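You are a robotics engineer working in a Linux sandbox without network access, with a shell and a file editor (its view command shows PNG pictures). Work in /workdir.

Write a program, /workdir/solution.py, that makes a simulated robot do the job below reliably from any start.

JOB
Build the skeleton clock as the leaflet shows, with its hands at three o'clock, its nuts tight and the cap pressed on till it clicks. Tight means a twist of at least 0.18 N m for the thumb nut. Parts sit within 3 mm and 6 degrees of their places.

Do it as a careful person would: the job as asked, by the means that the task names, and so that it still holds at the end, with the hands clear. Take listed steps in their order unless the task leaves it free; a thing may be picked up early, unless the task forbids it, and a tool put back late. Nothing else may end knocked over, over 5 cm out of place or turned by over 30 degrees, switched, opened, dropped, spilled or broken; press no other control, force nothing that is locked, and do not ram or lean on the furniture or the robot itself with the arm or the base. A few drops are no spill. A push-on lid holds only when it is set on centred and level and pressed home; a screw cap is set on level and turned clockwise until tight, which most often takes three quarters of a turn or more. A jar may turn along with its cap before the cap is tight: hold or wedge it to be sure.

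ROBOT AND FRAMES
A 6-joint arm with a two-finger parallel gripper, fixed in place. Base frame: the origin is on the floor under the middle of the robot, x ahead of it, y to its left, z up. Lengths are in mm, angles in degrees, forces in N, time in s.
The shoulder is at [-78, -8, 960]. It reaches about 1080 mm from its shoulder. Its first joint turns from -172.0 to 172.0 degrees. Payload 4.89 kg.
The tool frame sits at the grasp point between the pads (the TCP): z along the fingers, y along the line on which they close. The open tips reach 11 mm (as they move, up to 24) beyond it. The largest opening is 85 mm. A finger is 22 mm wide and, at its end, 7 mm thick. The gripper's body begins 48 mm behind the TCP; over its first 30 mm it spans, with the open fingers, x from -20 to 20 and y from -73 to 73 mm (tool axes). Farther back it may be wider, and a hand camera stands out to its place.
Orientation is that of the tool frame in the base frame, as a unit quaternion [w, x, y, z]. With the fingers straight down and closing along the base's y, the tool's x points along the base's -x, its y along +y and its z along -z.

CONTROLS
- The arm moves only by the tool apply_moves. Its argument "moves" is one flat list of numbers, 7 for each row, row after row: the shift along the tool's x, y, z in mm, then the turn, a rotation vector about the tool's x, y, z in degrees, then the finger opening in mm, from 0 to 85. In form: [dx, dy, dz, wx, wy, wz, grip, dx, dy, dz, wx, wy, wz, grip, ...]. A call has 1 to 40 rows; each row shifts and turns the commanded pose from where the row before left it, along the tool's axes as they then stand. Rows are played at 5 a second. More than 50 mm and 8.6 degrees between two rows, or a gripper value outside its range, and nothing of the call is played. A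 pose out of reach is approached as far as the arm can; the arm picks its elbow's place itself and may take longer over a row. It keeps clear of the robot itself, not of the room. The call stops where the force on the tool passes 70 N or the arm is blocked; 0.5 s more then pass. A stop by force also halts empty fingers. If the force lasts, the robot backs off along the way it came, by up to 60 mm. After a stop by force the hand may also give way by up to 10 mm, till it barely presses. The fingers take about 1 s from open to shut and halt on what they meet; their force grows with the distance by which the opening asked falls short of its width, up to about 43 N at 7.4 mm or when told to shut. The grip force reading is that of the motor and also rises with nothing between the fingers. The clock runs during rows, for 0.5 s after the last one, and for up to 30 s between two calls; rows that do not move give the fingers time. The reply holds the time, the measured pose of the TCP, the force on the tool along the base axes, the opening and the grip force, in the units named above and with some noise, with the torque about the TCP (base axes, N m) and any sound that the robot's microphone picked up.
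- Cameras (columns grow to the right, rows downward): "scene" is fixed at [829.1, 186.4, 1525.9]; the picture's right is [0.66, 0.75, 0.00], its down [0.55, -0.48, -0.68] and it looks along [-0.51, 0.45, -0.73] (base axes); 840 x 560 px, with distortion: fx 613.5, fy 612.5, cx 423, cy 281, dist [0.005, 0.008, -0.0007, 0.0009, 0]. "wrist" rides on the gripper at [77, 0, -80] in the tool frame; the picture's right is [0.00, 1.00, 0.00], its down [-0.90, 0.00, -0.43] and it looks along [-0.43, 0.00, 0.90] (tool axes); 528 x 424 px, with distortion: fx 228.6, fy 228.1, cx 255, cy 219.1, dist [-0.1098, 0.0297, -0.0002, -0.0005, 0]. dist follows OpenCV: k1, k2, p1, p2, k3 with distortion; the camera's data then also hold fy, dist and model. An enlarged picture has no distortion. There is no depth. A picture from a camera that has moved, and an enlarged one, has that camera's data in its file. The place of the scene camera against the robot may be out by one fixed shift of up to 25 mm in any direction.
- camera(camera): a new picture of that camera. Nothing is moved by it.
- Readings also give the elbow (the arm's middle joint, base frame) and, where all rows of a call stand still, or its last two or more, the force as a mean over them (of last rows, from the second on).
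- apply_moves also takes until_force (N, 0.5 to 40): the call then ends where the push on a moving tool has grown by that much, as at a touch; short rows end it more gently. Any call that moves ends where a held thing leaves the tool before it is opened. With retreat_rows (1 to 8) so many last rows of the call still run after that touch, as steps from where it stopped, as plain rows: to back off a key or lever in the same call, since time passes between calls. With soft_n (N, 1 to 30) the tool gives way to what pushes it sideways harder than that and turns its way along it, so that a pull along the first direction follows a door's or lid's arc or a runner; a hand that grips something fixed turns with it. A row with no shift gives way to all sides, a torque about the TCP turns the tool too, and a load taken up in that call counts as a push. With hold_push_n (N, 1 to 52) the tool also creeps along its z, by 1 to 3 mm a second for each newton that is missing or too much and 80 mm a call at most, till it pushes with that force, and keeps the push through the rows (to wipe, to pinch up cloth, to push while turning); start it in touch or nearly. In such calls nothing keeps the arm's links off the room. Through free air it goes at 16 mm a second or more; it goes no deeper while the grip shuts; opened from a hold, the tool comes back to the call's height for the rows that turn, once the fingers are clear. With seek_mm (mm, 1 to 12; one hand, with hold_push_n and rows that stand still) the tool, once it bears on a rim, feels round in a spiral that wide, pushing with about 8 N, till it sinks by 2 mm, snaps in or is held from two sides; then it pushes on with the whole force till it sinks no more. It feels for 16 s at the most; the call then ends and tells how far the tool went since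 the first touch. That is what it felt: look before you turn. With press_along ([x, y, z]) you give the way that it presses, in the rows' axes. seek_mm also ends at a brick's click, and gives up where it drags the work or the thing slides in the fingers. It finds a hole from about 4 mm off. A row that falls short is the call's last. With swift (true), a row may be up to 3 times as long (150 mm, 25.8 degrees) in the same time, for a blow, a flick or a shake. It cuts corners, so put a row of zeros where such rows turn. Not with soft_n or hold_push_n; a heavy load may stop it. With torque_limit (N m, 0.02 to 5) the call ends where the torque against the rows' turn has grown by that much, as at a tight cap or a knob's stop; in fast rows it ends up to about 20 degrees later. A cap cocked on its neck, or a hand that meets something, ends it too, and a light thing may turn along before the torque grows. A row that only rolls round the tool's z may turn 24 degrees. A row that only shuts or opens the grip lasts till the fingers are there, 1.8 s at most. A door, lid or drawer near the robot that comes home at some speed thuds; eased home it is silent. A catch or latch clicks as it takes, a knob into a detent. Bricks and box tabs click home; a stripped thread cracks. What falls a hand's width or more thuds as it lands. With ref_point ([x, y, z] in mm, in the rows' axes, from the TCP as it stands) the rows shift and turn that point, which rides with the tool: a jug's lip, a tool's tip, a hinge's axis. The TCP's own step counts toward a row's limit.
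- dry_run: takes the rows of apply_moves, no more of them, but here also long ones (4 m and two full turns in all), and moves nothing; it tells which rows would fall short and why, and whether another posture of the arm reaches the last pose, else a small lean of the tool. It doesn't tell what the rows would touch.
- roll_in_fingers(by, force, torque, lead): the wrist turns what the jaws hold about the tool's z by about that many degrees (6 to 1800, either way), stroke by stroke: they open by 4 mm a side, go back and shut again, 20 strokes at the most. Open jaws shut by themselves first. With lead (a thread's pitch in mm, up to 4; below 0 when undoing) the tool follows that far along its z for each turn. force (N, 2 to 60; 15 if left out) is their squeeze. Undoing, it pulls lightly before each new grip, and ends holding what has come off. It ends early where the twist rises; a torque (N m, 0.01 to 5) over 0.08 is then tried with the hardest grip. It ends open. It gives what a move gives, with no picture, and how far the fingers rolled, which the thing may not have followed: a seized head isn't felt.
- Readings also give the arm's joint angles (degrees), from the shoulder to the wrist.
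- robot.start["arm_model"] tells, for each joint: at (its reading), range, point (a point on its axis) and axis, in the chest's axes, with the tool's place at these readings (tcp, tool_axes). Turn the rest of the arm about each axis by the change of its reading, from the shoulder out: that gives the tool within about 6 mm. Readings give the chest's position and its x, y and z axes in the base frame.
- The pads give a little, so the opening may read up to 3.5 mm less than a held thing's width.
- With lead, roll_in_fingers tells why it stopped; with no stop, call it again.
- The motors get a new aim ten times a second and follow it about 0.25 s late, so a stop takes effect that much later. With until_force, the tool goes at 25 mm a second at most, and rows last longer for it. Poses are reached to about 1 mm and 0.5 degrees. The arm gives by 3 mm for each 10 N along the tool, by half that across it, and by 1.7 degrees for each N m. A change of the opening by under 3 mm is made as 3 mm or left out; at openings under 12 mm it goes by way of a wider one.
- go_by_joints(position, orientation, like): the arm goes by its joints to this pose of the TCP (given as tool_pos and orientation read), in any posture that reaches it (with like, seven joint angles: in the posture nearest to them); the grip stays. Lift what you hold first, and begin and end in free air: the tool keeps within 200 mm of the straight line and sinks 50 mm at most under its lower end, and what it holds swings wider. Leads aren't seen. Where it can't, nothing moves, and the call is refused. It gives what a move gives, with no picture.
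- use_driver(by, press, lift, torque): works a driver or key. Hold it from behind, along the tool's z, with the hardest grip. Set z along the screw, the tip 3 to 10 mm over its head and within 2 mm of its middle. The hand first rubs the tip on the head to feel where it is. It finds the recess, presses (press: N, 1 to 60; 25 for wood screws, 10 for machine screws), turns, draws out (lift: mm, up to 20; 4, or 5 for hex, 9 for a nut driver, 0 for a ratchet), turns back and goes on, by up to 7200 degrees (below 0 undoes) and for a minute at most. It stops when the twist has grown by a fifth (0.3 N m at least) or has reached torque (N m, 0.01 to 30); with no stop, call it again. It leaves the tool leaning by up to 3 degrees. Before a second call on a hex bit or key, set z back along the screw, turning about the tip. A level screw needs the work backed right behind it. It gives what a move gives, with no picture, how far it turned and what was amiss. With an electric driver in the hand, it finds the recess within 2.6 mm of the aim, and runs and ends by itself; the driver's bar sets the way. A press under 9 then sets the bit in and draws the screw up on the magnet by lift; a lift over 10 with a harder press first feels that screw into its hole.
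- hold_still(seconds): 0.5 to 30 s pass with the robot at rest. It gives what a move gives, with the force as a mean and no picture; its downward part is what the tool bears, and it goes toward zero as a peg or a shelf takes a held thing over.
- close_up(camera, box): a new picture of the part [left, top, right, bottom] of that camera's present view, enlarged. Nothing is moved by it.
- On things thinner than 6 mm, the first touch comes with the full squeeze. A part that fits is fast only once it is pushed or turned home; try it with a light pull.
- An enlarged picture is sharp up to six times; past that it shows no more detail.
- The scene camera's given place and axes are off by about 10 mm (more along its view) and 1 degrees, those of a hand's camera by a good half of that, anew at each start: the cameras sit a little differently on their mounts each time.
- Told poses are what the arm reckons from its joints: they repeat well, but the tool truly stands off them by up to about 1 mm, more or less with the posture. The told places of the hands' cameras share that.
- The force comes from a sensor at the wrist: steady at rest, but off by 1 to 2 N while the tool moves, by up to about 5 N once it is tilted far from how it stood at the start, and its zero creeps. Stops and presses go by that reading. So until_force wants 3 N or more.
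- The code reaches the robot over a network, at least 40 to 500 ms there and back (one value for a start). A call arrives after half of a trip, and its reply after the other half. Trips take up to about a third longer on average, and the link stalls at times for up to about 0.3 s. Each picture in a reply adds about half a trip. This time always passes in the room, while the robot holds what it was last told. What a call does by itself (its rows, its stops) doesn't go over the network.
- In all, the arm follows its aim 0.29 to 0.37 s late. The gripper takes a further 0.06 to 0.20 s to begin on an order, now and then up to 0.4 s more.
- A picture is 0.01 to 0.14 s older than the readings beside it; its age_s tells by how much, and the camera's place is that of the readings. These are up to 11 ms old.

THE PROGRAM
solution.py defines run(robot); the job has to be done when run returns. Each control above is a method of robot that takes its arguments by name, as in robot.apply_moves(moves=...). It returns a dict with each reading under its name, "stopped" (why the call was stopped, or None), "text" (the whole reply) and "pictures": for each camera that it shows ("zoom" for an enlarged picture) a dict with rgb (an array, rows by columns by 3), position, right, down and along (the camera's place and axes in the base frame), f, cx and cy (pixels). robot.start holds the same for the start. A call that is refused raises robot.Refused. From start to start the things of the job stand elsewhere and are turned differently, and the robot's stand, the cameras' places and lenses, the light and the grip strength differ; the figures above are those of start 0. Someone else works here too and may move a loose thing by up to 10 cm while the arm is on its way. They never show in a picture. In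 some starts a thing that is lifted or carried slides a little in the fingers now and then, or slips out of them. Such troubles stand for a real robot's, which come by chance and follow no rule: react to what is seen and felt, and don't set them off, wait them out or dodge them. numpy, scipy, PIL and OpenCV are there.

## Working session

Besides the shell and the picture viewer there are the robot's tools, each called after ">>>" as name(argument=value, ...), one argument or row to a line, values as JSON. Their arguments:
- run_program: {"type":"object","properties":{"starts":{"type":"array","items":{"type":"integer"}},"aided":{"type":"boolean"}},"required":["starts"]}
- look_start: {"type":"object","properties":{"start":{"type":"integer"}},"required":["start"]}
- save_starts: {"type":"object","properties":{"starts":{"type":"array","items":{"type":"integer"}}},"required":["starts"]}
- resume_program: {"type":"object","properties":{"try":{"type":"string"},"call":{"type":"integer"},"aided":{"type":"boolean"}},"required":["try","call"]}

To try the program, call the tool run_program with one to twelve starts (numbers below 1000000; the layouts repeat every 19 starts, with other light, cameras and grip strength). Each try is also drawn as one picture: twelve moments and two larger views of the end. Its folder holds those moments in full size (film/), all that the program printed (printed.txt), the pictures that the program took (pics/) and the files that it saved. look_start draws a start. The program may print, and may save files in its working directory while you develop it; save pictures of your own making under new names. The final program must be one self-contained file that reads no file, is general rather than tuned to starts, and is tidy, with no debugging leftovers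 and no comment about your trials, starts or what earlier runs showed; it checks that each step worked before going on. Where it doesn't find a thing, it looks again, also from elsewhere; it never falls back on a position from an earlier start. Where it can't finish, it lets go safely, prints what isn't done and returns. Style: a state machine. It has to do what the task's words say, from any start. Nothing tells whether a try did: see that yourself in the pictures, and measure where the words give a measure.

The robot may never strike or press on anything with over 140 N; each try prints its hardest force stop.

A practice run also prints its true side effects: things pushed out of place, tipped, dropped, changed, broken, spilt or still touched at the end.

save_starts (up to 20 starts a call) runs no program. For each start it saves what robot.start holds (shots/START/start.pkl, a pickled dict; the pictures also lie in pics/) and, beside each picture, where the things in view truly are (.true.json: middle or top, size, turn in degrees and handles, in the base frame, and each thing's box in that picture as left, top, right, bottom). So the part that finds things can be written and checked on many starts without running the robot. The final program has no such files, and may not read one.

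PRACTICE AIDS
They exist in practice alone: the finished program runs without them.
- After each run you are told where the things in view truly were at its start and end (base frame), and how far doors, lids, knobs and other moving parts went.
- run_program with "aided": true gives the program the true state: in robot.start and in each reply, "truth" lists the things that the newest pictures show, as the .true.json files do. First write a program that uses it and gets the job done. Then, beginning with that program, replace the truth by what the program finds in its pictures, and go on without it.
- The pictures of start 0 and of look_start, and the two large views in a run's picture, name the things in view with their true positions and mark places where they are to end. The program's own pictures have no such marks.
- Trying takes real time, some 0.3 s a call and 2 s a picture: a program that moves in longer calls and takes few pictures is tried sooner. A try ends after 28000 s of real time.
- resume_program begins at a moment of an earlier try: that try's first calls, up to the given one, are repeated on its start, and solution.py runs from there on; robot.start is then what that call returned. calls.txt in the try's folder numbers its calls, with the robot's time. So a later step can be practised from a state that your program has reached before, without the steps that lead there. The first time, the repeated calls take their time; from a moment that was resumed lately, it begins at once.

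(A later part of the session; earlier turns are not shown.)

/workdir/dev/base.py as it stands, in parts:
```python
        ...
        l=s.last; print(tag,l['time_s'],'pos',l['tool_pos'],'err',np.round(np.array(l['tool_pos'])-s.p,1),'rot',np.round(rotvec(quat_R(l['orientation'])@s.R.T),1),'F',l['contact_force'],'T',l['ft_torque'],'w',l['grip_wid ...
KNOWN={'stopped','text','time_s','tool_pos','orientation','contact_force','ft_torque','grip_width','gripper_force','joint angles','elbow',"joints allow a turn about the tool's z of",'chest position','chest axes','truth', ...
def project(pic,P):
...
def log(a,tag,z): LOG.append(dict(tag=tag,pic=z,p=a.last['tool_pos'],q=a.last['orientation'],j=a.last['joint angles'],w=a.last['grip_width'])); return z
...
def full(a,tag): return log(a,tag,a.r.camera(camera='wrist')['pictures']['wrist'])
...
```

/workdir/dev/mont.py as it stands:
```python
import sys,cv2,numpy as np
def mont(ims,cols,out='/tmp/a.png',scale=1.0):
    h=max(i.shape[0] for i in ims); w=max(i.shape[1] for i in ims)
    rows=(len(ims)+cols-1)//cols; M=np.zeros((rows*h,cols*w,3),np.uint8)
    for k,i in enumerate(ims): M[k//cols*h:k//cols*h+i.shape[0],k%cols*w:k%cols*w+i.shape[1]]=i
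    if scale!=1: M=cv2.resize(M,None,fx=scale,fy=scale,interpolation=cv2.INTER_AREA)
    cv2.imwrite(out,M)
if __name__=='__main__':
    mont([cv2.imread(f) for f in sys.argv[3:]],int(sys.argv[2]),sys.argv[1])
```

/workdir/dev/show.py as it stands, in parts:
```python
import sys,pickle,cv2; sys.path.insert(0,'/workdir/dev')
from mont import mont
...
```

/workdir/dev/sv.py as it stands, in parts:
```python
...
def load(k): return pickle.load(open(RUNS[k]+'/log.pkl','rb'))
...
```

View /tmp/a.png

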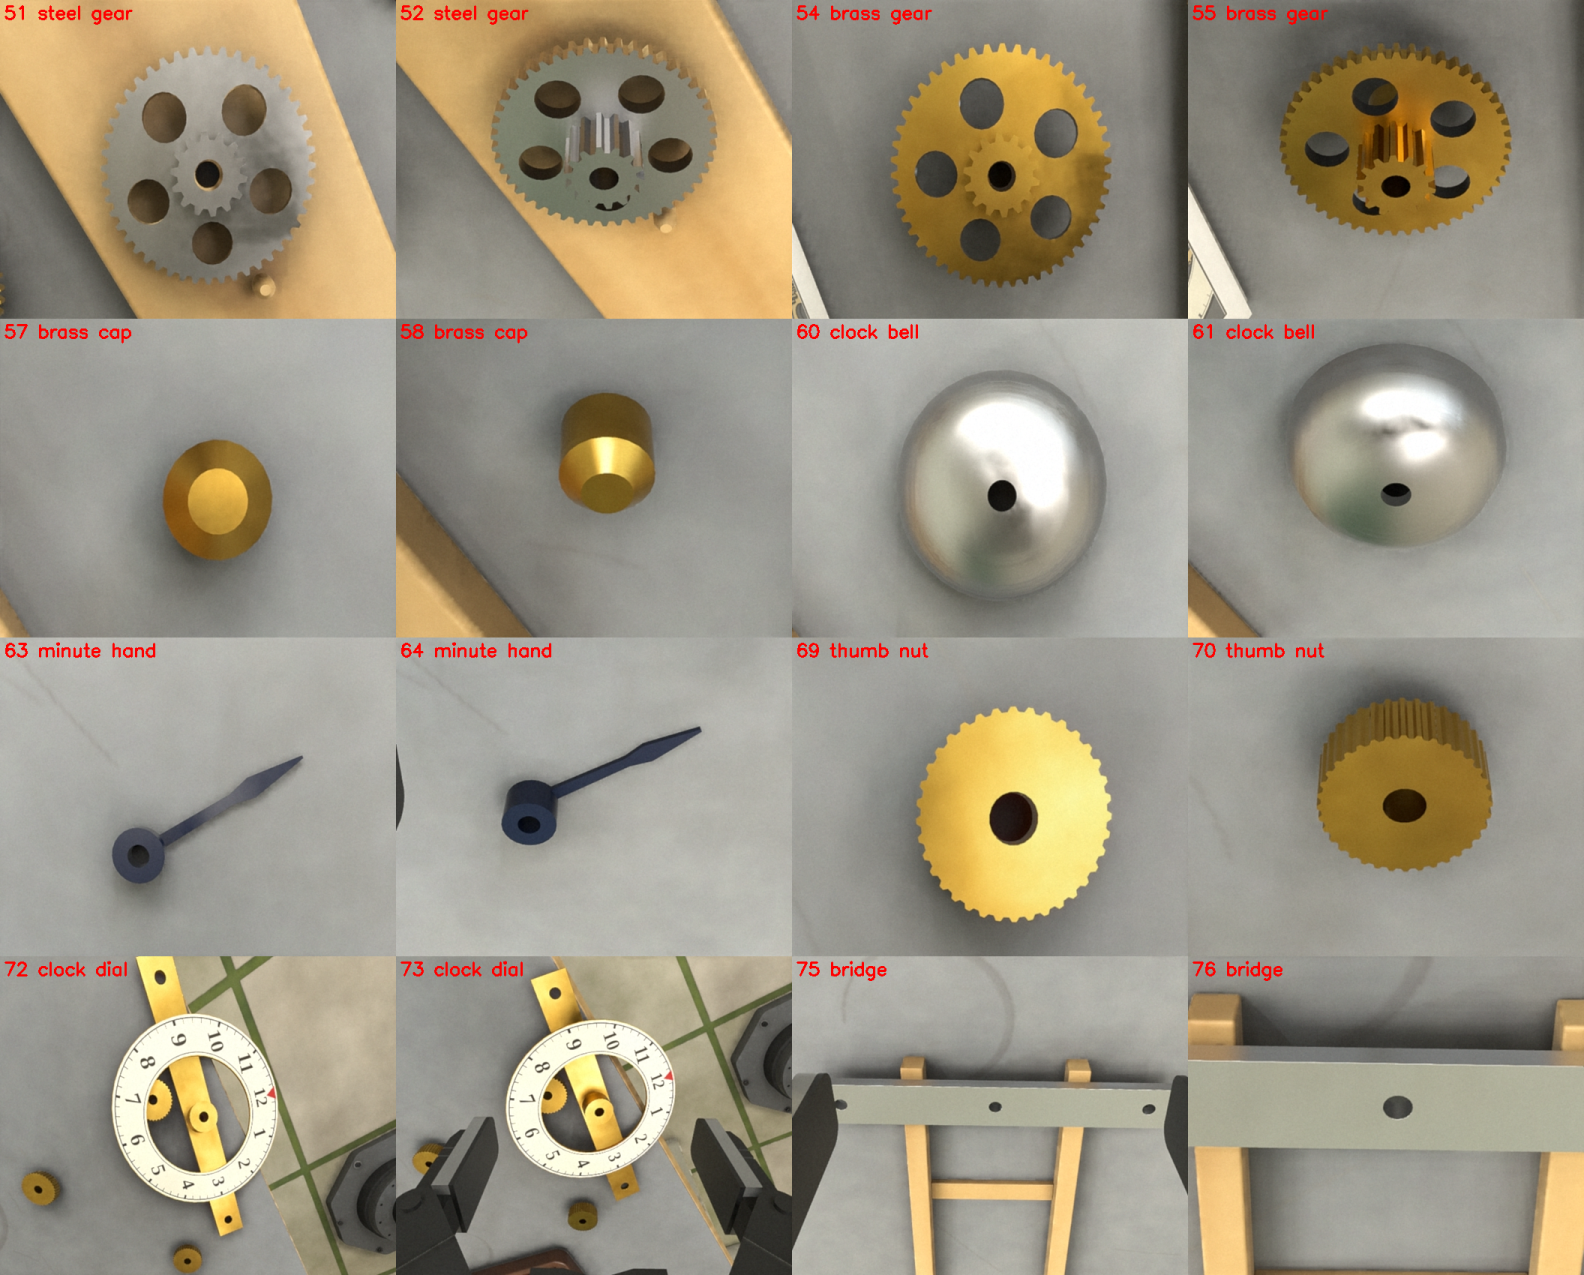

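```bash
mkdir -p /workdir/src; cd /workdir; cat > src/a_geometry.py <<'E'
"""Builds the skeleton clock of the leaflet and sets its hands to three o'clock.

Parts are found with the wrist camera by fitting edge models to its pictures, measured again
in the fingers, fed onto their pins under a force guard and checked before the next step.
Lengths are in mm and angles in degrees; a pose is a 4 x 4 matrix in the base frame.
"""
import itertools
import math
from dataclasses import dataclass, field
from functools import cached_property

import cv2
import numpy as np
from scipy.optimize import least_squares
from scipy.spatial.transform import Rotation

# --------------------------------------------------------------------------- geometry

UP = np.array([0.0, 0.0, 1.0])


def pose(rotation=np.eye(3), position=(0, 0, 0)):
    out = np.eye(4)
    out[:3, :3], out[:3, 3] = rotation, position
    return out


def shift(x=0.0, y=0.0, z=0.0):
    return pose(position=(x, y, z))


def rotation(vector):
    return Rotation.from_rotvec(np.asarray(vector, float), degrees=True).as_matrix()


def turn(x=0.0, y=0.0, z=0.0):
    return pose(rotation((x, y, z)))


def rotation_vector(matrix):
    return Rotation.from_matrix(matrix[:3, :3]).as_rotvec(degrees=True)


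def inverse(frame):
    return pose(frame[:3, :3].T, -frame[:3, :3].T @ frame[:3, 3])


def carry(frame, points):
    return np.asarray(points, float) @ frame[:3, :3].T + frame[:3, 3]


def nudged(frame, step):
    """The pose after a shift step[:3] and a turn step[3:6] along its own axes."""
    return frame @ pose(rotation(step[3:6]), step[:3])


def raised(frame, height):
    return shift(z=height) @ frame


def norm(vector):
    return float(np.linalg.norm(vector))


def unit(vectors):
    return vectors / np.maximum(np.linalg.norm(vectors, axis=-1, keepdims=True), 1e-9)


def wrap(angle, period=360.0):
    return (angle + period / 2) % period - period / 2


def heading(vector):
    return math.degrees(math.atan2(vector[1], vector[0]))


def angle_between(a, b):
    return math.degrees(math.acos(np.clip(unit(a) @ unit(b), -1, 1)))


def tilt_of(frame):
    return angle_between(frame[:3, 2], UP)


def aligned(frame, own, wanted, pivot):
    """The pose turned about one of its points so that direction `own` becomes `wanted`."""
    swing = pose(rotation(unit(np.cross(own, wanted)) * angle_between(own, wanted)))
    centre = carry(frame, pivot)
    return shift(*centre) @ swing @ shift(*-centre) @ frame


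def around(radius, height=0.0, count=24, centre=(0, 0)):
    angles = (np.arange(count) + 0.5) * 2 * np.pi / count
    return np.stack([centre[0] + radius * np.cos(angles), centre[1] + radius * np.sin(angles),
                     np.full(count, float(height))], axis=1)


def grid(xs, ys, zs):
    return np.array(list(itertools.product(xs, ys, zs)), float)


def span(low, high, pitch):
    return np.linspace(low, high, max(2, math.ceil((high - low) / pitch) + 1))

E
cat > src/b_models.py <<'E'

# --------------------------------------------------------------------------- the clock's parts
# A part's frame has its origin at the foot of its bore and z up the bore. The board's origin
# lies on the table under the centre arbor, with x towards three o'clock and y towards twelve.

SCREWS = np.array([[85, 38, 20.5], [-85, 38, 20.5], [-85, -78, 20.5], [85, -78, 20.5]])
BOARD_OUTLINE = [(-100, -98.5), (100, -98.5), (100, 73), (45, 145.5), (-45, 145.5), (-100, 73)]
PLATE_OUTLINE = [(-93.1, -87.6), (93.1, -87.6), (93.1, 47.6), (-93.1, 47.6)]
ARBOR, PIN_A, PIN_B = (0, 0, 99), (-13.7, -46, 37.6), (18, -31.2, 44.7)
LEFT_STUD, RIGHT_STUD, BELL_STUD = (-83, 0, 70), (83, 0, 70), (0, 108.2, 60)
DIAL_MARK = np.array([0, 57.7, 5.2])

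# An edge sample is a row: point, tangent, surface normal, the range of (normal . direction to
# the camera) in which it shows, and its flags.
POINT, TANGENT, NORMAL, SHOWS, FLAGS = slice(0, 3), slice(3, 6), slice(6, 9), slice(9, 11), 11
COARSE, FINE, ROUND = 1, 2, 4
ALWAYS, FACING, GRAZING = (-2, 2), (0.1, 2), (-0.1, 0.1)


def samples(points, tangents, normals, shows, flags):
    return np.hstack([points, tangents, normals, np.tile([*shows, flags], (len(points), 1))])


def circle(radius, height, centre=(0, 0), shows=ALWAYS, flags=COARSE | FINE, slope=0.0):
    count = int(10 + 8 * math.sqrt(radius))
    outward = around(1, 0, count)
    normals = outward * math.cos(slope) + UP * math.sin(slope)
    flags |= ROUND if centre == (0, 0) else 0
    return samples(around(radius, height, count, centre), np.cross(UP, outward), normals,
                   shows, flags)


def toothed(root, crest, height, shows=ALWAYS):
    return np.vstack([circle((root + crest) / 2, height, shows=shows, flags=COARSE),
                      circle(root, height, shows=shows, flags=FINE),
                      circle(crest, height, shows=shows, flags=FINE)])


def outline(corners, height, pitch, shows=ALWAYS):
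    """Edge samples along a polygon whose corners run anticlockwise."""
    corners = np.array([[x, y, height] for x, y in corners], float)
    rows = []
    for a, b in zip(corners, np.roll(corners, -1, axis=0)):
        count = round(norm(b - a) / pitch)
        tangents = np.tile(unit(b - a), (count, 1))
        points = a + np.outer((np.arange(count) + 0.5) / max(count, 1), b - a)
        rows.append(samples(points, tangents, np.cross(tangents, UP), shows, COARSE | FINE))
    return np.vstack(rows)


def rectangle(half_x, half_y):
    return [(-half_x, -half_y), (half_x, -half_y), (half_x, half_y), (-half_x, half_y)]


def disc(radius, height, centre=(0, 0), inner=0.0):
    """Points that cover a top face."""
    rings = [around(r, height, int(3 * r) + 1, centre) for r in span(inner, radius, 2)]
    return np.vstack(rings)


def slab(corners, height):
    corners = np.array(corners, np.float32)
    low, high = corners.min(0), corners.max(0)
    points = grid(span(low[0], high[0], 2), span(low[1], high[1], 2), [height])
    inside = [cv2.pointPolygonTest(corners, (x, y), True) > -1 for x, y, _ in points]
    return points[inside]


@dataclass(eq=False)
class Model:
    """What one kind of part looks like and how it is held."""
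    name: str
    colour: str                   # colour class of `face`
    spot: str                     # kind of spot that marks `anchors` in a picture
    anchors: np.ndarray
    face: np.ndarray              # points of the top face
    edges: np.ndarray
    tops: np.ndarray              # points that cover it as seen from above
    symmetry: float               # it looks the same after this turn; 0 if round
    hub: tuple = (0, 0)           # radius and top of a boss that hides edges below it
    max_tilt: float = 0           # how far it may lean where it lies
    width: float = 0              # between the pads
    tip_height: float = 0         # lowest finger corner above the part's foot

    @cached_property
    def radius(self):
        return float(np.linalg.norm(self.tops[:, :2], axis=1).max())

    @cached_property
    def height(self):
        return float(self.tops[:, 2].max())

    @cached_property
    def top(self):
        return np.array([0, 0, self.anchors[0][2]])

    def edges_with(self, flags):
        return self.edges[self.edges[:, FLAGS].astype(int) & flags == flags]


def gear(colour, height, root):
    wheel, crest = height - 12, root + 1.75
    holes = [circle(5.35, wheel, tuple(c[:2])) for c in around(16.5, count=5)]
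    return Model(f"{colour} gear", colour, "bore", np.array([[0, 0, height]]),
                 np.vstack([around(5.5, height, 8), around(23, wheel, 16)]),
                 np.vstack([circle(3.2, height), toothed(root, crest, wheel), *holes,
                            toothed(root, crest, wheel - 4, FACING)]),
                 np.vstack([disc(crest, wheel), disc(8.75, height)]),
                 symmetry=72, hub=(8.75, height), max_tilt=45, width=16, tip_height=wheel + 1.5)


def hand(name, half_outline):
    corners = half_outline + [(-x, y) for x, y in reversed(half_outline)]
    edges = np.vstack([circle(3.2, 10), circle(8, 10), circle(8, 0, shows=FACING),
                       outline(corners, 1.2, 2.5)])
    edges = edges[(edges[:, FLAGS] >= ROUND) | (edges[:, 1] > 8.5)]
    return Model(name, "blued", "hub", np.array([[0, 0, 10]]), around(5.6, 10, 12), edges,
                 np.vstack([disc(8, 10), slab(corners, 1.5)]),
                 symmetry=360, hub=(8, 10), max_tilt=20, width=16, tip_height=2.5)


def bell():
    arcs = np.radians(np.arange(0, 70, 6))
    dome = [circle(28 * math.cos(a), 21 * math.sin(a), shows=GRAZING,
                   slope=math.atan2(28 * math.sin(a), 21 * math.cos(a))) for a in arcs]
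    return Model("bell", "steel", "bore", np.array([[0, 0, 21]]), around(16, 17, 16),
                 np.vstack([circle(3.5, 21), circle(28, 0, shows=FACING), *dome]),
                 np.vstack([disc(28, 12), disc(20, 21)]),
                 symmetry=0, max_tilt=20, width=56, tip_height=1.0)


def bridge():
    holes = [circle(3.4, 6, (x, 0)) for x in (0, -83, 83)]
    corners = rectangle(96, 13)
    return Model("bridge", "steel", "bore", np.array([[0, 0, 6], [83, 0, 6]]),
                 grid((-65, -40, -15, 15, 40, 65), (-7, 7), [6]),
                 np.vstack([*holes, outline(corners, 6, 5), outline(corners, 0, 10, FACING)]),
                 slab(corners, 6), symmetry=180, max_tilt=20, width=26, tip_height=-3)


def dial():
    bar = outline(rectangle(95, 11), 3, 4)
    reach = np.linalg.norm(bar[:, :2], axis=1)
    bar = bar[(reach > 64) | ((reach > 14) & (reach < 37))]
    edges = [circle(3.2, 14), circle(10, 14), circle(39, 5.2), circle(62, 5.2), bar,
             circle(3.4, 3, (-83, 0)), circle(3.4, 3, (83, 0))]
    return Model("dial", "white", "bore", np.array([[0, 0, 14]]), around(55, 5.2, 36),
                 np.vstack(edges),
                 np.vstack([disc(62, 5.2, inner=39), disc(10, 14), slab(rectangle(95, 11), 3)]),
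                 symmetry=180, hub=(10, 14), max_tilt=30, width=20, tip_height=4)


def board():
    pins = [disc(3, z, (x, y))
            for x, y, z in (ARBOR, PIN_A, PIN_B, LEFT_STUD, RIGHT_STUD, BELL_STUD)]
    posts = [disc(8, 50, (x, y)) for x, y, _ in (LEFT_STUD, RIGHT_STUD, BELL_STUD)]
    screws = [disc(3, z, (x, y)) for x, y, z in SCREWS]
    return Model("backboard", "black", "screw", SCREWS, grid((-70, 70), (-70, -45, 25), [18.3]),
                 np.vstack([outline(PLATE_OUTLINE, 18.3, 8), outline(BOARD_OUTLINE, 16, 8)]),
                 np.vstack([slab(BOARD_OUTLINE, 18.3), *pins, *posts, *screws]), symmetry=360)


BOARD, BRIDGE, DIAL, BELL = board(), bridge(), dial(), bell()
COPPER_GEAR = gear("copper", 16, 24.25)
STEEL_GEAR = gear("steel", 23, 25.25)
BRASS_GEAR = gear("brass", 30, 26.25)
HOUR_HAND = hand("hour hand", [(1.8, 7), (1.5, 22), (5.4, 27), (0.4, 38)])
MINUTE_HAND = hand("minute hand", [(2.1, 7), (1.4, 32), (3, 40), (0.4, 56)])
NUT = Model("thumb nut", "brass", "bore", np.array([[0, 0, 14]]), around(8, 14, 12),
            np.vstack([circle(3.25, 14), toothed(12.2, 13, 14), toothed(12.2, 13, 0, FACING)]),
            disc(13, 14), symmetry=0, max_tilt=30, width=25, tip_height=3)
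CAP = Model("cap", "brass", "brass", np.array([[0, 0, 13]]), disc(3, 15),
            np.vstack([circle(4, 15), circle(7.5, 11), circle(7.5, 0, shows=FACING)]),
            np.vstack([disc(7.5, 11), disc(4, 15)]),
            symmetry=0, max_tilt=10, width=15, tip_height=2)

E
cat > src/c_hand.py <<'E'

# --------------------------------------------------------------------------- arm and gripper

SHOULDER = np.array([60.0, 0.0, 960.0])            # on the axis of the first joint
WRIST_BEHIND, WRIST_ASIDE, WRIST_OFFSET = 242.1, 134.1, 100.0
MAX_STRETCH, MAX_ROLL = 808.0, 168.0
CAMERA = pose([[0, -0.9036, -0.4284], [1, 0, 0], [0, -0.4284, 0.9036]], (77, 0, -80))


def finger_reach(opening):
    """How far the finger tips stand beyond the TCP."""
    return math.sqrt(57 ** 2 - ((opening - 12) / 2) ** 2) - 32.5


def finger_blocks(opening):
    """Convex blocks (corner points, tool frame) that enclose the fingers and their links."""
    tip, pad = finger_reach(opening), opening / 2
    blocks = [np.vstack([grid((-11, 11), (pad, pad + 7), [tip]),
                         grid((-11, 11), (pad, pad + 7), [tip - 38])]),
              np.vstack([grid((-8, 8), (pad + 7, pad + 12), [tip - 12]),
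                         grid((-14, 14), (pad + 4, pad + 20), [tip - 36]),
                         grid((-14, 14), (pad + 4, pad + 34), [tip - 52])]),
              np.vstack([grid((-20, 20), (pad + 1, pad + 20), [tip - 40]),
                         grid((-20, 20), (pad + 1, pad + 36), [tip - 58]),
                         grid((-20, 20), (5, 73), [-80])])]
    return blocks + [block * [1, -1, 1] for block in blocks]


BODY_BLOCKS = [np.vstack([grid((-20, 20), (-40, 40), [-48]), grid((-40, 40), (-42, 42), [-75]),
                          grid((-45, 45), (-45, 45), [-200])]),
               grid((58, 98), (-20, 20), (-100, -60)),
               grid((-67, -40), (-19, 19), (-100, -58))]

E
cat > src/d_vision.py <<'E'

# --------------------------------------------------------------------------- seeing

SEARCH_SCALE = 1.6      # pixels a millimetre at which parts are searched for and rated
EDGE_FLOOR = 4.0        # gradients much weaker than this count as grain


class View:
    """An undistorted picture and the true pose of the camera that took it."""

    def __init__(self, rgb, focal, centre, camera, clear):
        self.rgb, self.focal, self.centre, self.camera = rgb, focal, centre, camera
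        self.clear = clear                      # where the gripper is not in the way
        self.reductions = {}

    def project(self, points):
        local = carry(inverse(self.camera), points)
        return self.focal * local[..., :2] / np.maximum(local[..., 2:], 1) + self.centre

    def rays(self, pixels):
        flat = (np.asarray(pixels, float) - self.centre) / self.focal
        return unit(np.concatenate([flat, np.ones_like(flat[..., :1])], -1) @ self.camera[:3, :3].T)

    def on_plane(self, pixels, point, normal=UP):
        rays, eye = self.rays(pixels), self.camera[:3, 3]
        return eye + rays * ((point - eye) @ normal / (rays @ normal))[..., None]

    def scale_at(self, point):
        return self.focal / max(carry(inverse(self.camera), point)[2], 30)

    def reduced(self, point, scale=SEARCH_SCALE):
        """This view at no more than about `scale` pixels a millimetre near the point."""
        level = round(3 * math.log2(self.scale_at(point) / scale))
        if level <= 0:
            return self
        if level not in self.reductions:
            k = 2 ** (-level / 3)
            rgb, clear = (cv2.resize(image, None, fx=k, fy=k, interpolation=cv2.INTER_AREA)
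                          for image in (self.rgb, self.clear))
            self.reductions[level] = View(rgb, self.focal * k, (self.centre + 0.5) * k - 0.5,
                                          self.camera, clear)
        return self.reductions[level]

    def shows(self, points):
        return sample(self.clear, self.project(points)) > 0.9

    def colours(self, points):
        return sample(self.rgb, self.project(points))[self.shows(points)]

    @cached_property
    def tensor(self):
        """Gradient structure: its strength and the two parts of its doubled angle."""
        image = cv2.GaussianBlur(16 * np.sqrt(self.rgb), (0, 0), 0.7)
        gx = cv2.Scharr(image, cv2.CV_32F, 1, 0, scale=1 / 32)
        gy = cv2.Scharr(image, cv2.CV_32F, 0, 1, scale=1 / 32)
        return np.dstack([(gx * gx + gy * gy).sum(2), (gx * gx - gy * gy).sum(2),
                          2 * (gx * gy).sum(2)])

    @cached_property
    def directions(self):
        """Doubled edge angles, near unit length on any clear edge, and the `clear` mask."""
        strength = self.tensor[..., :1]
        floor = EDGE_FLOOR ** 2 + 0.25 * cv2.dilate(strength, np.ones((5, 5)))[..., None]
        return np.dstack([self.tensor[..., 1:] / (strength + floor) * 1.25, self.clear])


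def sample(image, pixels):
    """Bilinear values of the image at pixels (..., 2); zero outside."""
    pixels = np.asarray(pixels, np.float32)
    flat = pixels.reshape(-1, 2)
    padded = np.zeros((len(flat) // 1024 + 1, 1024, 2), np.float32)
    padded.reshape(-1, 2)[:len(flat)] = flat
    values = cv2.remap(image, padded, None, cv2.INTER_LINEAR)
    return values.reshape(-1, *image.shape[2:])[:len(flat)].reshape(
        *pixels.shape[:-1], *image.shape[2:])


def trace(model, edges, poses, view):
    """Pixels, unit normals and visibility of a model's edge samples for a stack of poses."""
    local = (inverse(view.camera) @ poses).astype(np.float32)
    edges = edges.astype(np.float32)
    axes, origin = local[:, :3, :3].transpose(0, 2, 1), local[:, None, :3, 3]
    points, tangents = edges[:, POINT] @ axes + origin, edges[:, TANGENT] @ axes
    depth = np.maximum(points[..., 2:], 1)
    along = unit(tangents[..., :2] * depth - points[..., :2] * tangents[..., 2:])
    sight = unit(-origin @ local[:, :3, :3] - edges[:, POINT])
    facing = (sight * edges[:, NORMAL]).sum(-1)
    visible = (facing > edges[:, SHOWS][:, 0]) & (facing < edges[:, SHOWS][:, 1])
    radius, top = model.hub
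    if radius:
        slant = sight[..., :2] / np.maximum(sight[..., 2:], 0.1)
        rise = -(edges[:, :2] * slant).sum(-1) / ((slant ** 2).sum(-1) + 1e-6)
        rise = np.clip(rise, 0, np.maximum(top - edges[:, 2], 0))
        miss = np.linalg.norm(edges[:, :2] + rise[..., None] * slant, axis=-1)
        visible &= (miss > radius + 0.3) | (rise <= 0)
    pixels = np.float32(view.focal) * points[..., :2] / depth + view.centre.astype(np.float32)
    return pixels, np.stack([along[..., 1], -along[..., 0]], -1), visible


def agreement(model, edges, poses, view):
    """For each pose, how well the picture's edges follow the model's: 0 by chance, 1 at best.

    Samples out of view are left out, but a pose needs a fair share of them in view."""
    pixels, normals, visible = trace(model, edges, poses, view)
    seen = sample(view.directions, pixels)
    nx, ny = normals[..., 0], normals[..., 1]
    match = seen[..., 0] * (nx * nx - ny * ny) + seen[..., 1] * 2 * nx * ny
    used = visible & (seen[..., 2] > 0.9)
    return (match * used).sum(1) / np.maximum(used.sum(1), 0.45 * visible.sum(1) + 1)


def nearest_edges(view, pixels, normals, reach):
    """The strongest edge within `reach` pixels along each normal, and whether it is a fit one."""
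    steps = np.arange(-reach - 1, reach + 2.0)
    seen = sample(view.tensor, pixels[:, None] + steps[:, None] * normals[:, None])
    nx, ny = normals[:, :1], normals[:, 1:]
    across = (seen[..., 0] + seen[..., 1] * (nx * nx - ny * ny) + seen[..., 2] * 2 * nx * ny) / 2
    size = np.sqrt(np.maximum(across, 0))
    left, middle, right = size[:, :-2], size[:, 1:-1], size[:, 2:]
    fit = ((middle >= left) & (middle >= right) & (middle > 0.6 * EDGE_FLOOR)
           & (across[:, 1:-1] > 0.7 * seen[:, 1:-1, 0]))
    best = (fit * np.sqrt(middle) * np.exp(-(steps[1:-1] / reach) ** 2)).argmax(1)
    pick = np.arange(len(pixels)), best
    bend = np.minimum(left[pick] - 2 * middle[pick] + right[pick], -1e-3)
    offset = steps[1:-1][best] + np.clip(0.5 * (left[pick] - right[pick]) / bend, -0.5, 0.5)
    return pixels + offset[:, None] * normals, fit[pick] & (sample(view.clear, pixels) > 0.9)


def refine(model, start, views, slack, fine=True):
    """Fits a pose to the edges in the views. `slack` is how far the pose is expected to be off
    along and about its own axes (six figures, mm and degrees, about the top of the bore)."""
    stages = [(SEARCH_SCALE, COARSE, 3), (SEARCH_SCALE, COARSE, 2), (SEARCH_SCALE, COARSE, 2)]
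    if fine:
        stages += [(4, FINE, 2), (10, FINE, 3), (10, FINE, 2)]
    origin, step = start @ shift(*model.top), np.zeros(6)

    def placed(change):
        return nudged(origin, change) @ shift(*-model.top)

    for scale, flags, reach in stages:
        edges, pairs = model.edges_with(flags), []
        for view in views:
            view = view.reduced(origin[:3, 3], scale)
            pixels, normals, visible = (a[0] for a in trace(model, edges, placed(step)[None], view))
            found, fit = nearest_edges(view, pixels, normals, reach)
            fit &= visible
            pairs.append((view, edges[fit, POINT], found[fit], normals[fit]))

        def misses(change):
            frame = placed(change)
            return np.concatenate([((view.project(carry(frame, points)) - found) * normals).sum(1)
                                   for view, points, found, normals in pairs])

        now = misses(step)
        slopes = np.stack([(misses(step + 0.01 * e) - now) / 0.01 for e in np.eye(6)], 1)
        stiffness, change = np.diag(1 / np.square(slack)), np.zeros(6)
        for softness in (reach, reach / 2, reach / 3, reach / 4):
            weights = 1 / (1 + ((now + slopes @ change) / softness) ** 2)
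            change = -np.linalg.solve(slopes.T @ (weights[:, None] * slopes) + stiffness,
                                      slopes.T @ (weights * now) + stiffness @ step)
        step = step + change
    return placed(step)


def rate(model, frame, views):
    """Mean agreement of a pose with the views."""
    edges, point = model.edges_with(COARSE), carry(frame, model.top)
    return float(np.mean([agreement(model, edges, frame[None], view.reduced(point))[0]
                          for view in views]))


def spot_response(image, scale, inner, outer):
    """How much brighter a disc is than the ring round it (radii in mm)."""
    half = math.ceil(outer * scale)
    distance = np.hypot(*np.mgrid[-half:half + 1, -half:half + 1]) / scale
    core, ring = distance <= inner, (distance > (inner + outer) / 2) & (distance <= outer)
    return cv2.filter2D(image, -1, (core / core.sum() - ring / ring.sum()).astype(np.float32))


def spots(view, kind, scale):
    """Pixels that may be a bore, a hand's hub, the cap or a screw, the clearest first."""
    light = np.log(view.rgb + 12)
    grey, yellow = light.mean(2), light[..., 1] - light[..., 2]
    image, inner, outer, least = {"bore": (-grey, 2.4, 6, 0.12), "hub": (-grey, 6.5, 13, 0.12),
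                                  "brass": (yellow, 6, 14, 0.12),
                                  "screw": (grey, 2.6, 6.5, 0.2)}[kind]
    response = spot_response(image, scale, inner, outer) * (view.clear > 0.9)
    window = np.ones((2 * math.ceil(1.5 * inner * scale) + 1,) * 2)
    rows, columns = np.nonzero((response >= cv2.dilate(response, window)) & (response > least))
    order = np.argsort(-response[rows, columns])
    return np.stack([columns, rows], 1)[order].astype(float)


def colour_fits(model, frame, view):
    """Whether the part's face has its colour. Pictures are balanced so that the table is grey."""
    seen = view.colours(carry(frame, model.face))
    if len(seen) < 3:
        return True
    red, green, blue = np.median(seen, axis=0) + 4
    return {"copper": red > 1.22 * green and blue < 0.95 * green,
            "brass": red < 1.5 * green and (blue < 0.72 * green or green > 235),
            "steel": red < 1.2 * green and blue > 0.75 * green,
            "white": red < 1.2 * green and blue > 0.7 * green and green > 110,
            "blued": blue > 1.05 * red,
            "black": red < 1.25 * green and green < 140}[model.colour]


def leanings(limit, pitch):
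    """Turns that tip the z axis by up to `limit` in all directions, and their angles."""
    vectors = np.vstack([around(a, count=max(1, round(6.3 * a / pitch)))
                         for a in np.arange(0, limit + 1, pitch)])
    return np.array([turn(*v) for v in vectors]), np.linalg.norm(vectors, axis=1)


def hypotheses(model, view, level, heights, max_tilt, within=np.inf, keep=4):
    """The likeliest poses of a part in one view, each grown from a spot in the picture.

    The part's foot is taken to lie at one of `heights` along the z of pose `level`, to lean by
    up to `max_tilt` from it and to be no farther than `within` from its origin."""
    middle = view.on_plane(np.array(view.rgb.shape[1::-1]) / 2, level[:3, 3], level[:3, 2])
    focus = middle if within > 150 else carry(level, model.top)
    view = view.reduced(focus)
    pixels = spots(view, model.spot, view.scale_at(focus))
    edges, rounds = model.edges_with(COARSE), model.edges_with(COARSE | ROUND)
    leans, angles = leanings(max_tilt, 9)
    spins = np.array([turn(z=a) for a in span(0, 360, 100 / model.radius)])
    axes, found = pose(level[:3, :3]), []
    for anchor in model.anchors:
        places = np.stack([view.on_plane(pixels, carry(level, (0, 0, anchor[2] + h)), level[:3, 2])
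                           for h in heights], 1)
        near = np.linalg.norm(places[:, 0] - level[:3, 3], axis=1) < within + norm(anchor)
        for choices in places[near][:60]:
            seats = np.array([shift(*place) @ axes for place in choices])
            tried = (seats[:, None] @ leans).reshape(-1, 4, 4)
            cost = np.tile(angles, len(seats)) * 0.002
            back = shift(*-anchor)
            best = tried[len(leans) * (len(seats) // 2)]
            if len(rounds) > 30:
                best = tried[(agreement(model, rounds, tried @ back, view) - cost).argmax()]
            if model.symmetry:
                turns = spins[:len(spins) // 5 + 1] if model.symmetry < 180 else spins
                back = turns[agreement(model, edges, best @ turns @ back, view).argmax()] @ back
            scores = agreement(model, edges, tried @ back, view) - cost
            best = tried[scores.argmax()] @ back
            if colour_fits(model, best, view):
                found.append((scores.max(), best))
    found.sort(key=lambda item: -item[0])
    return [frame for _, frame in found[:keep]]

E
cat > dev/lib.py <<'E'
import sys,glob,pickle,json,time
sys.path.insert(0,'/workdir/dev')
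from mont import mont
exec(compile(''.join(open(f).read() for f in sorted(glob.glob('/workdir/src/*.py'))),'all','exec'))
np.set_printoptions(suppress=True,linewidth=200,precision=2)
def mkview(p,opening=85,err=np.eye(4),gain=1,off=0):
    cam=pose(np.stack([p['right'],p['down'],p['along']],1),np.array(p['position'])-off); c=np.array([p['cx'],p['cy']])
    v=View((p['rgb']*gain).astype(np.float32),p['f'],c,cam@err,np.ones(p['rgb'].shape[:2],np.float32))
    v.tool=cam@inverse(CAMERA)
    for b in finger_blocks(opening):
        cv2.fillConvexPoly(v.clear,cv2.convexHull(v.project(carry(v.tool,b)).astype(np.int32)),0)
    return v
def overlay(v,items,flags=FINE):
    im=np.clip(v.rgb,0,255).astype(np.uint8)[:,:,::-1].copy()
    cs,_=cv2.findContours((v.clear<0.5).astype(np.uint8),cv2.RETR_LIST,cv2.CHAIN_APPROX_NONE); cv2.drawContours(im,cs,-1,(0,255,0),1)
    for m,T in items:
        px,n,vis=trace(m,m.edges_with(flags),T[None],v)
        for u in px[0][vis[0]]:
            if abs(u).max()<3000: cv2.circle(im,(int(u[0]*16),int(u[1]*16)),14,(255,0,255),-1,cv2.LINE_AA,4)
    return im
def txt(T): return f"{T[:3,3].round(2)} tilt {tilt_of(T):.1f} yaw {heading(T[:3,0]):.1f}"
E
cat > dev/t1.py <<'E'
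from lib import *
L=pickle.load(open('/workdir/runs/005_start0/log.pkl','rb')); x,SP=pickle.load(open('/tmp/cal.pkl','rb'))
err=pose(rotation(x[3:]),x[:3]); V=[mkview(l['pic'],l['w'],err,off=np.array([1.28,.86,-.48])) for l in L]
SETS=[(COPPER_GEAR,[48,49,50]),(STEEL_GEAR,[51,52,53]),(BRASS_GEAR,[54,55,56]),(CAP,[57,58,59]),(BELL,[60,61,62]),(MINUTE_HAND,[63,64,65]),(HOUR_HAND,[66,67,68]),(NUT,[69,70,71]),(DIAL,[72,73,74]),(BRIDGE,[75,76])]
FIT={}
for m,ids in SETS:
    vs=[V[i] for i in ids]; t=time.time(); lev=shift(*vs[0].on_plane([264,212],np.array([0,0,740.])))
    H=hypotheses(m,vs[0],lev,(0,7,14),m.max_tilt,100)
    if not H: print(m.name,'none'); continue
    T=refine(m,H[0],vs,[3,3,8,8,8,8]);T=refine(m,T,vs,[3,3,8,8,8,8]); FIT[m]=T
    if __name__=='__main__':
        print(m.name,txt(H[0]),'->',txt(T),[round(rate(m,T,[v]),2) for v in vs],round(time.time()-t,2))
        print('     single',[(carry(inverse(T),refine(m,T,[v],[3,3,8,8,8,8])[:3,3])).round(1) for v in vs])
if __name__=='__main__':
    mont([overlay(V[ids[1 if m is not BRIDGE else 0]],[(m,FIT[m])]) for m,ids in SETS if m in FIT]+[overlay(V[i],[]) for i in (77,80)],4,scale=0.8)
E
ls /tmp/cal.pkl; cd dev; python t1.py
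```

```text
/tmp/cal.pkl
copper gear [179.7  696.99 740.  ] tilt 0.0 yaw 68.9 -> [178.52 697.8  739.66] tilt 0.1 yaw 67.8 [0.76, 0.73, 0.65] 0.52
     single [array([-0.2, -0.3, -0.2]), array([-0. , -0.1,  0.2]), array([ 0.2,  0. , -0.2])]
steel gear [151.82 786.34 755.13] tilt 18.0 yaw 57.9 -> [151.04 784.18 753.82] tilt 11.9 yaw 55.9 [0.31, 0.17, 0.37] 0.5
     single [array([ 0.5,  0.3, -0.8]), array([-1. ,  1.3, -1.4]), array([-4.3, -1.2,  0.7])]
brass gear [168.34 870.05 740.  ] tilt 0.0 yaw 42.8 -> [167.86 869.79 739.54] tilt 0.1 yaw 43.1 [0.7, 0.73, 0.68] 0.59
     single [array([ 0.2, -0.1,  0.1]), array([ 0.1, -0.2,  0.4]), array([-0. ,  0.1, -0.1])]
cap [117.27 709.15 754.  ] tilt 0.0 yaw 0.0 -> [114.55 707.73 757.04] tilt 14.6 yaw -0.3 [0.54, 0.04, 0.05] 0.1
     single [array([  7.3,   1. , -17. ]), array([0.2, 0.8, 0.4]), array([5.1, 3.1, 0. ])]
bell [ 45.04 669.68 740.  ] tilt 0.0 yaw 0.0 -> [ 44.62 669.31 739.74] tilt 2.1 yaw -0.1 [0.63, 0.46, 0.64] 0.24
     single [array([ 0.4, -0.2, -3.1]), array([-0.7, -0.6,  0.3]), array([-0.4,  0.6,  0.5])]
minute hand [173.32 593.97 740.12] tilt 9.0 yaw 178.2 -> [172.81 594.12 739.6 ] tilt 0.5 yaw 179.2 [0.72, 0.75, 0.8] 0.15
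     single [array([ 0.1,  0.3, -0.3]), array([ 0.5, -0.5, -0.7]), array([-0.7, -0.2, -0.7])]
hour hand [288.51 557.4  747.49] tilt 18.0 yaw 107.2 -> [288.81 558.18 739.69] tilt 0.7 yaw 109.5 [0.72, -0.0, 0.0] 0.12
     single [array([ 0., -0.,  0.]), array([0., 0., 0.]), array([0., 0., 0.])]
thumb nut [612.79 644.38 740.  ] tilt 0.0 yaw 0.0 -> [612.9  644.5  739.86] tilt 1.7 yaw -0.0 [0.86, 0.76, 0.8] 0.11
     single [array([ 2.5, -1.6,  4.2]), array([ 0.5, -0.7,  1.8]), array([ 0.2,  0.2, -0.1])]
dial [594.54 507.42 740.69] tilt 18.0 yaw 167.9 -> [594.01 506.63 744.39] tilt 14.6 yaw 168.2 [0.88, 0.86, 0.83] 2.06
     single [array([-0. ,  0. ,  0.1]), array([-0. , -0.2,  0. ]), array([-0.1,  0.2, -0.2])]
bridge [541.65 822.42 754.  ] tilt 0.0 yaw -24.8 -> [541.97 825.22 750.96] tilt 0.6 yaw -24.3 [0.84, 0.6] 0.85
     single [array([ 0. , -0.1,  0.1]), array([ 0. ,  0.4, -0.4])]
```

View /tmp/a.png

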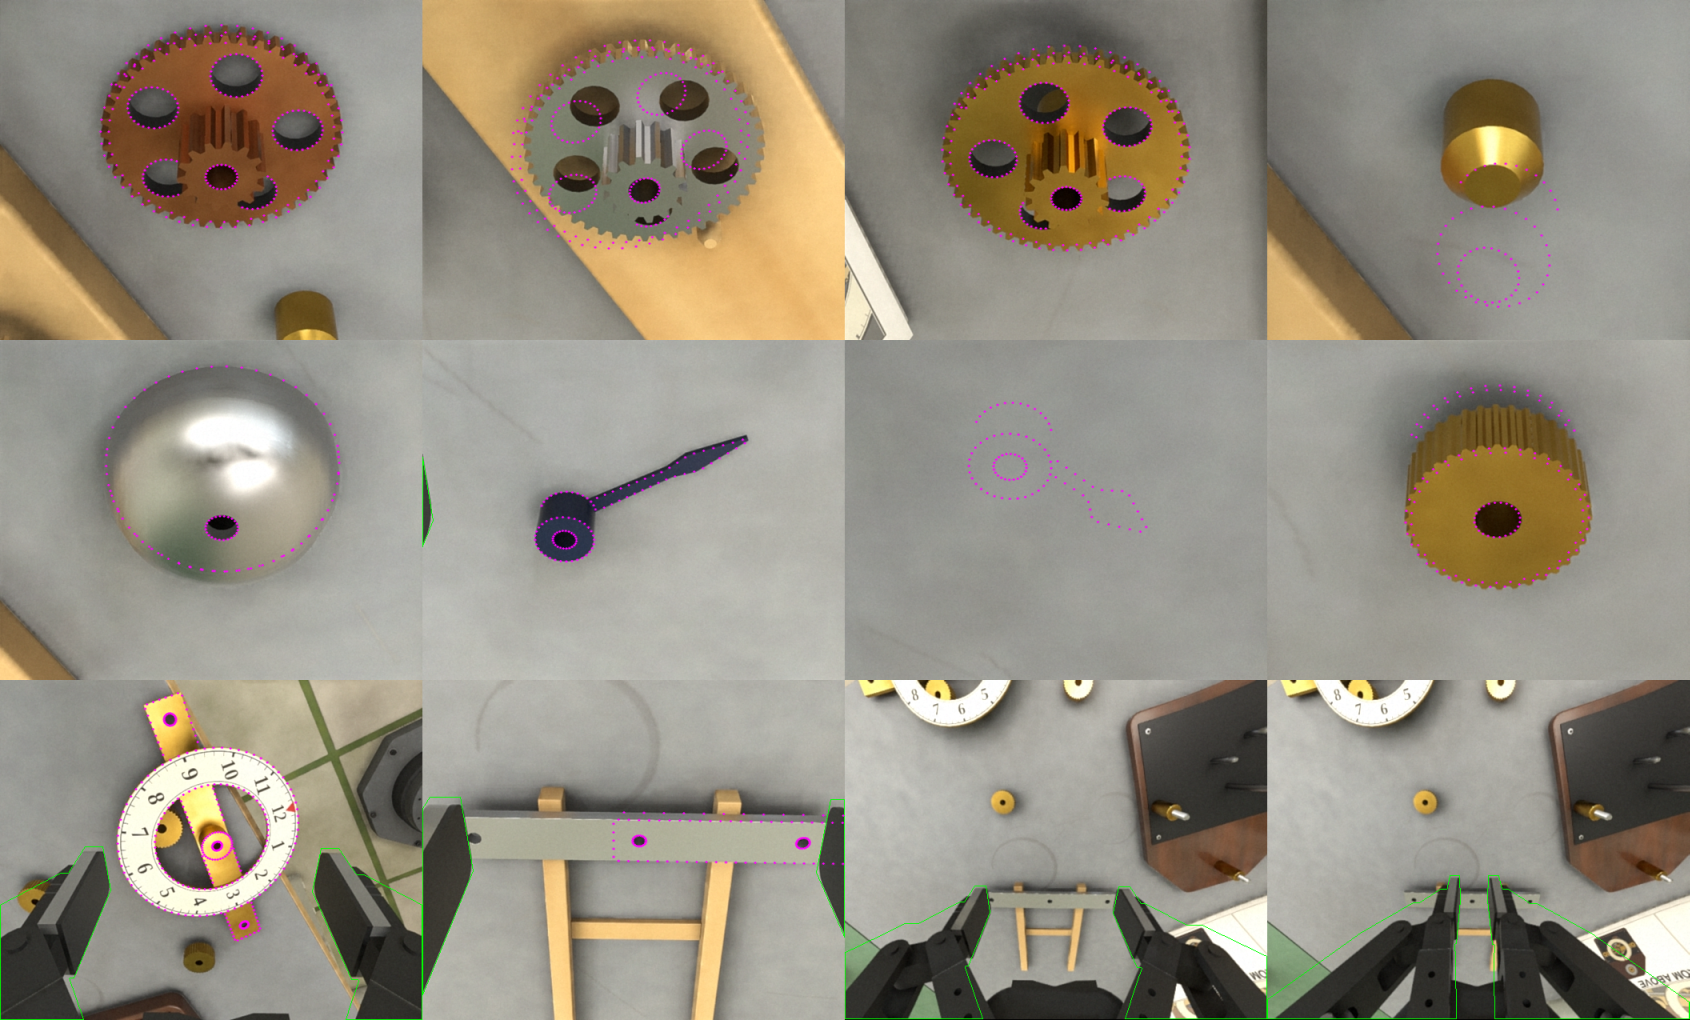

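```bash
cd /workdir/dev; cat > t2.py <<'E'
from t1 import *
from scipy.optimize import minimize
def fine_score(m,T,vs,sc=4):
    return np.mean([agreement(m,m.edges_with(FINE),T[None],v.reduced(T[:3,3],sc))[0] for v in vs])
vs=[V[i] for i in (60,61,62)]
T=shift(*carry(FIT[BELL],BELL.top))@shift(*-BELL.top); print(txt(T))
# silhouette samples: for each view, the strongest outline edge -> visual hull in (r,z)
ims=[]
for v in vs:
    e=v.camera[:3,3]-T[:3,3]; a=unit(np.array([e[0],e[1],0.])); print('view angle',angle_between(e,UP))
    R,Z=np.meshgrid(np.arange(-36,36,0.125),np.arange(28,-6,-0.125)); P=T[:3,3]+R[...,None]*a+Z[...,None]*UP
    im=np.clip(sample(v.rgb,v.project(P)),0,255).astype(np.uint8)[:,:,::-1].copy()
    for n,c in ((2,(255,0,255)),(2.4,(0,255,0))):
        for t in np.linspace(0,np.pi,60):
            r=28*np.sign(np.cos(t))*abs(np.cos(t))**(2/n); z=21*np.sin(t)**(2/n); cv2.circle(im,(int((r+36)*8),int((28-z)*8)),1,c,-1)
    ims.append(im)
for n in (2,2.2,2.4,2.6,2.8):
  for a0 in (27.5,28,28.5):
    rows=[circle(3.5,21)]
    for t in np.radians(np.arange(1,70,3)):
        r,z=a0*np.cos(t)**(2/n),21*np.sin(t)**(2/n); rows.append(circle(r,z,shows=GRAZING,slope=math.atan2(z**(n-1)/21**n,r**(n-1)/a0**n)))
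    m=Model('b','steel','bore',BELL.anchors,BELL.face,np.vstack(rows),BELL.tops,0)
    print(n,a0,[round(fine_score(m,T,[v],2),2) for v in vs],end=' | ')
  print()
vs=[V[i] for i in (69,70,71)]; T=shift(*carry(FIT[NUT],NUT.top))@shift(*-NUT.top)
def scan(name,T,vs,f,vals):
    print(name,[(round(x,2),round(fine_score(Model('b','','',NUT.anchors,None,f(x),None,0),T,vs,6),2)) for x in vals])
scan('nut low',T,vs[1:],lambda z:circle(13,z,shows=FACING),np.arange(0,6,0.5))
scan('nut r',T,vs,lambda r:circle(r,14),np.arange(11.8,13.4,0.2))
scan('nut bore',T,vs,lambda r:circle(r,14),np.arange(3,3.6,0.1))
vs=[V[i] for i in (57,58,59)]; T=refine(CAP,shift(118,708,739.6),vs,[3,3,3,1,1,1]);print(txt(T))
scan('cap top',T,vs,lambda r:circle(r,15),np.arange(3.6,4.6,0.1))
scan('cap sh',T,vs[1:],lambda z:circle(7.5,z),np.arange(10,12.2,0.25))
scan('cap r',T,vs[:1],lambda r:circle(r,11),np.arange(7.1,8,0.1))
scan('cap low',T,vs[1:],lambda z:circle(7.5,z,shows=FACING),np.arange(-1,1.2,0.25))
mont(ims[1:],2)
E
python t2.py | sed 's/np.float64//g; s/np.float32//g'
```

```text
[ 44.2  669.96 739.72] tilt 0.0 yaw 0.0
view angle 1.3830473206031677
view angle 38.5216323396727
view angle 37.982092192989484
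2 27.5 [(0.32), (0.28), (0.54)] | 2 28 [(0.39), (0.3), (0.57)] | 2 28.5 [(0.59), (0.33), (0.55)] | 
2.2 27.5 [(0.3), (0.33), (0.57)] | 2.2 28 [(0.43), (0.37), (0.61)] | 2.2 28.5 [(0.6), (0.46), (0.58)] | 
2.4 27.5 [(0.31), (0.41), (0.55)] | 2.4 28 [(0.5), (0.53), (0.54)] | 2.4 28.5 [(0.63), (0.61), (0.49)] | 
2.6 27.5 [(0.32), (0.53), (0.45)] | 2.6 28 [(0.54), (0.66), (0.58)] | 2.6 28.5 [(0.61), (0.63), (0.59)] | 
2.8 27.5 [(0.36), (0.64), (0.61)] | 2.8 28 [(0.57), (0.62), (0.7)] | 2.8 28.5 [(0.6), (0.46), (0.52)] | 
nut low [((0.0), (0.32)), ((0.5), (0.3)), ((1.0), (0.31)), ((1.5), (0.33)), ((2.0), (0.35)), ((2.5), (0.27)), ((3.0), (0.25)), ((3.5), (0.23)), ((4.0), (0.29)), ((4.5), (0.29)), ((5.0), (0.46)), ((5.5), (0.51))]
nut r [((11.8), (0.01)), ((12.0), (0.01)), ((12.2), (0.05)), ((12.4), (0.11)), ((12.6), (0.21)), ((12.8), (0.21)), ((13.0), (0.18)), ((13.2), (0.25))]
nut bore [((3.0), (0.42)), ((3.1), (0.58)), ((3.2), (0.7)), ((3.3), (0.72)), ((3.4), (0.64)), ((3.5), (0.47)), ((3.6), (0.28))]
[117.57 708.06 739.72] tilt 0.3 yaw 0.0
cap top [((3.6), (0.21)), ((3.7), (0.33)), ((3.8), (0.49)), ((3.9), (0.63)), ((4.0), (0.66)), ((4.1), (0.58)), ((4.2), (0.4)), ((4.3), (0.24)), ((4.4), (0.14)), ((4.5), (0.09))]
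cap sh [((10.0), (0.27)), ((10.25), (0.32)), ((10.5), (0.41)), ((10.75), (0.55)), ((11.0), (0.61)), ((11.25), (0.51)), ((11.5), (0.33)), ((11.75), (0.19)), ((12.0), (0.11))]
cap r [((7.1), (0.24)), ((7.2), (0.51)), ((7.3), (0.77)), ((7.4), (0.9)), ((7.5), (0.88)), ((7.6), (0.72)), ((7.7), (0.44)), ((7.8), (0.18)), ((7.9), (0.07)), ((8.0), (0.06))]
cap low [((-1.0), (0.31)), ((-0.75), (0.31)), ((-0.5), (0.4)), ((-0.25), (0.6)), ((0.0), (0.73)), ((0.25), (0.72)), ((0.5), (0.53)), ((0.75), (0.32)), ((1.0), (0.21))]
```

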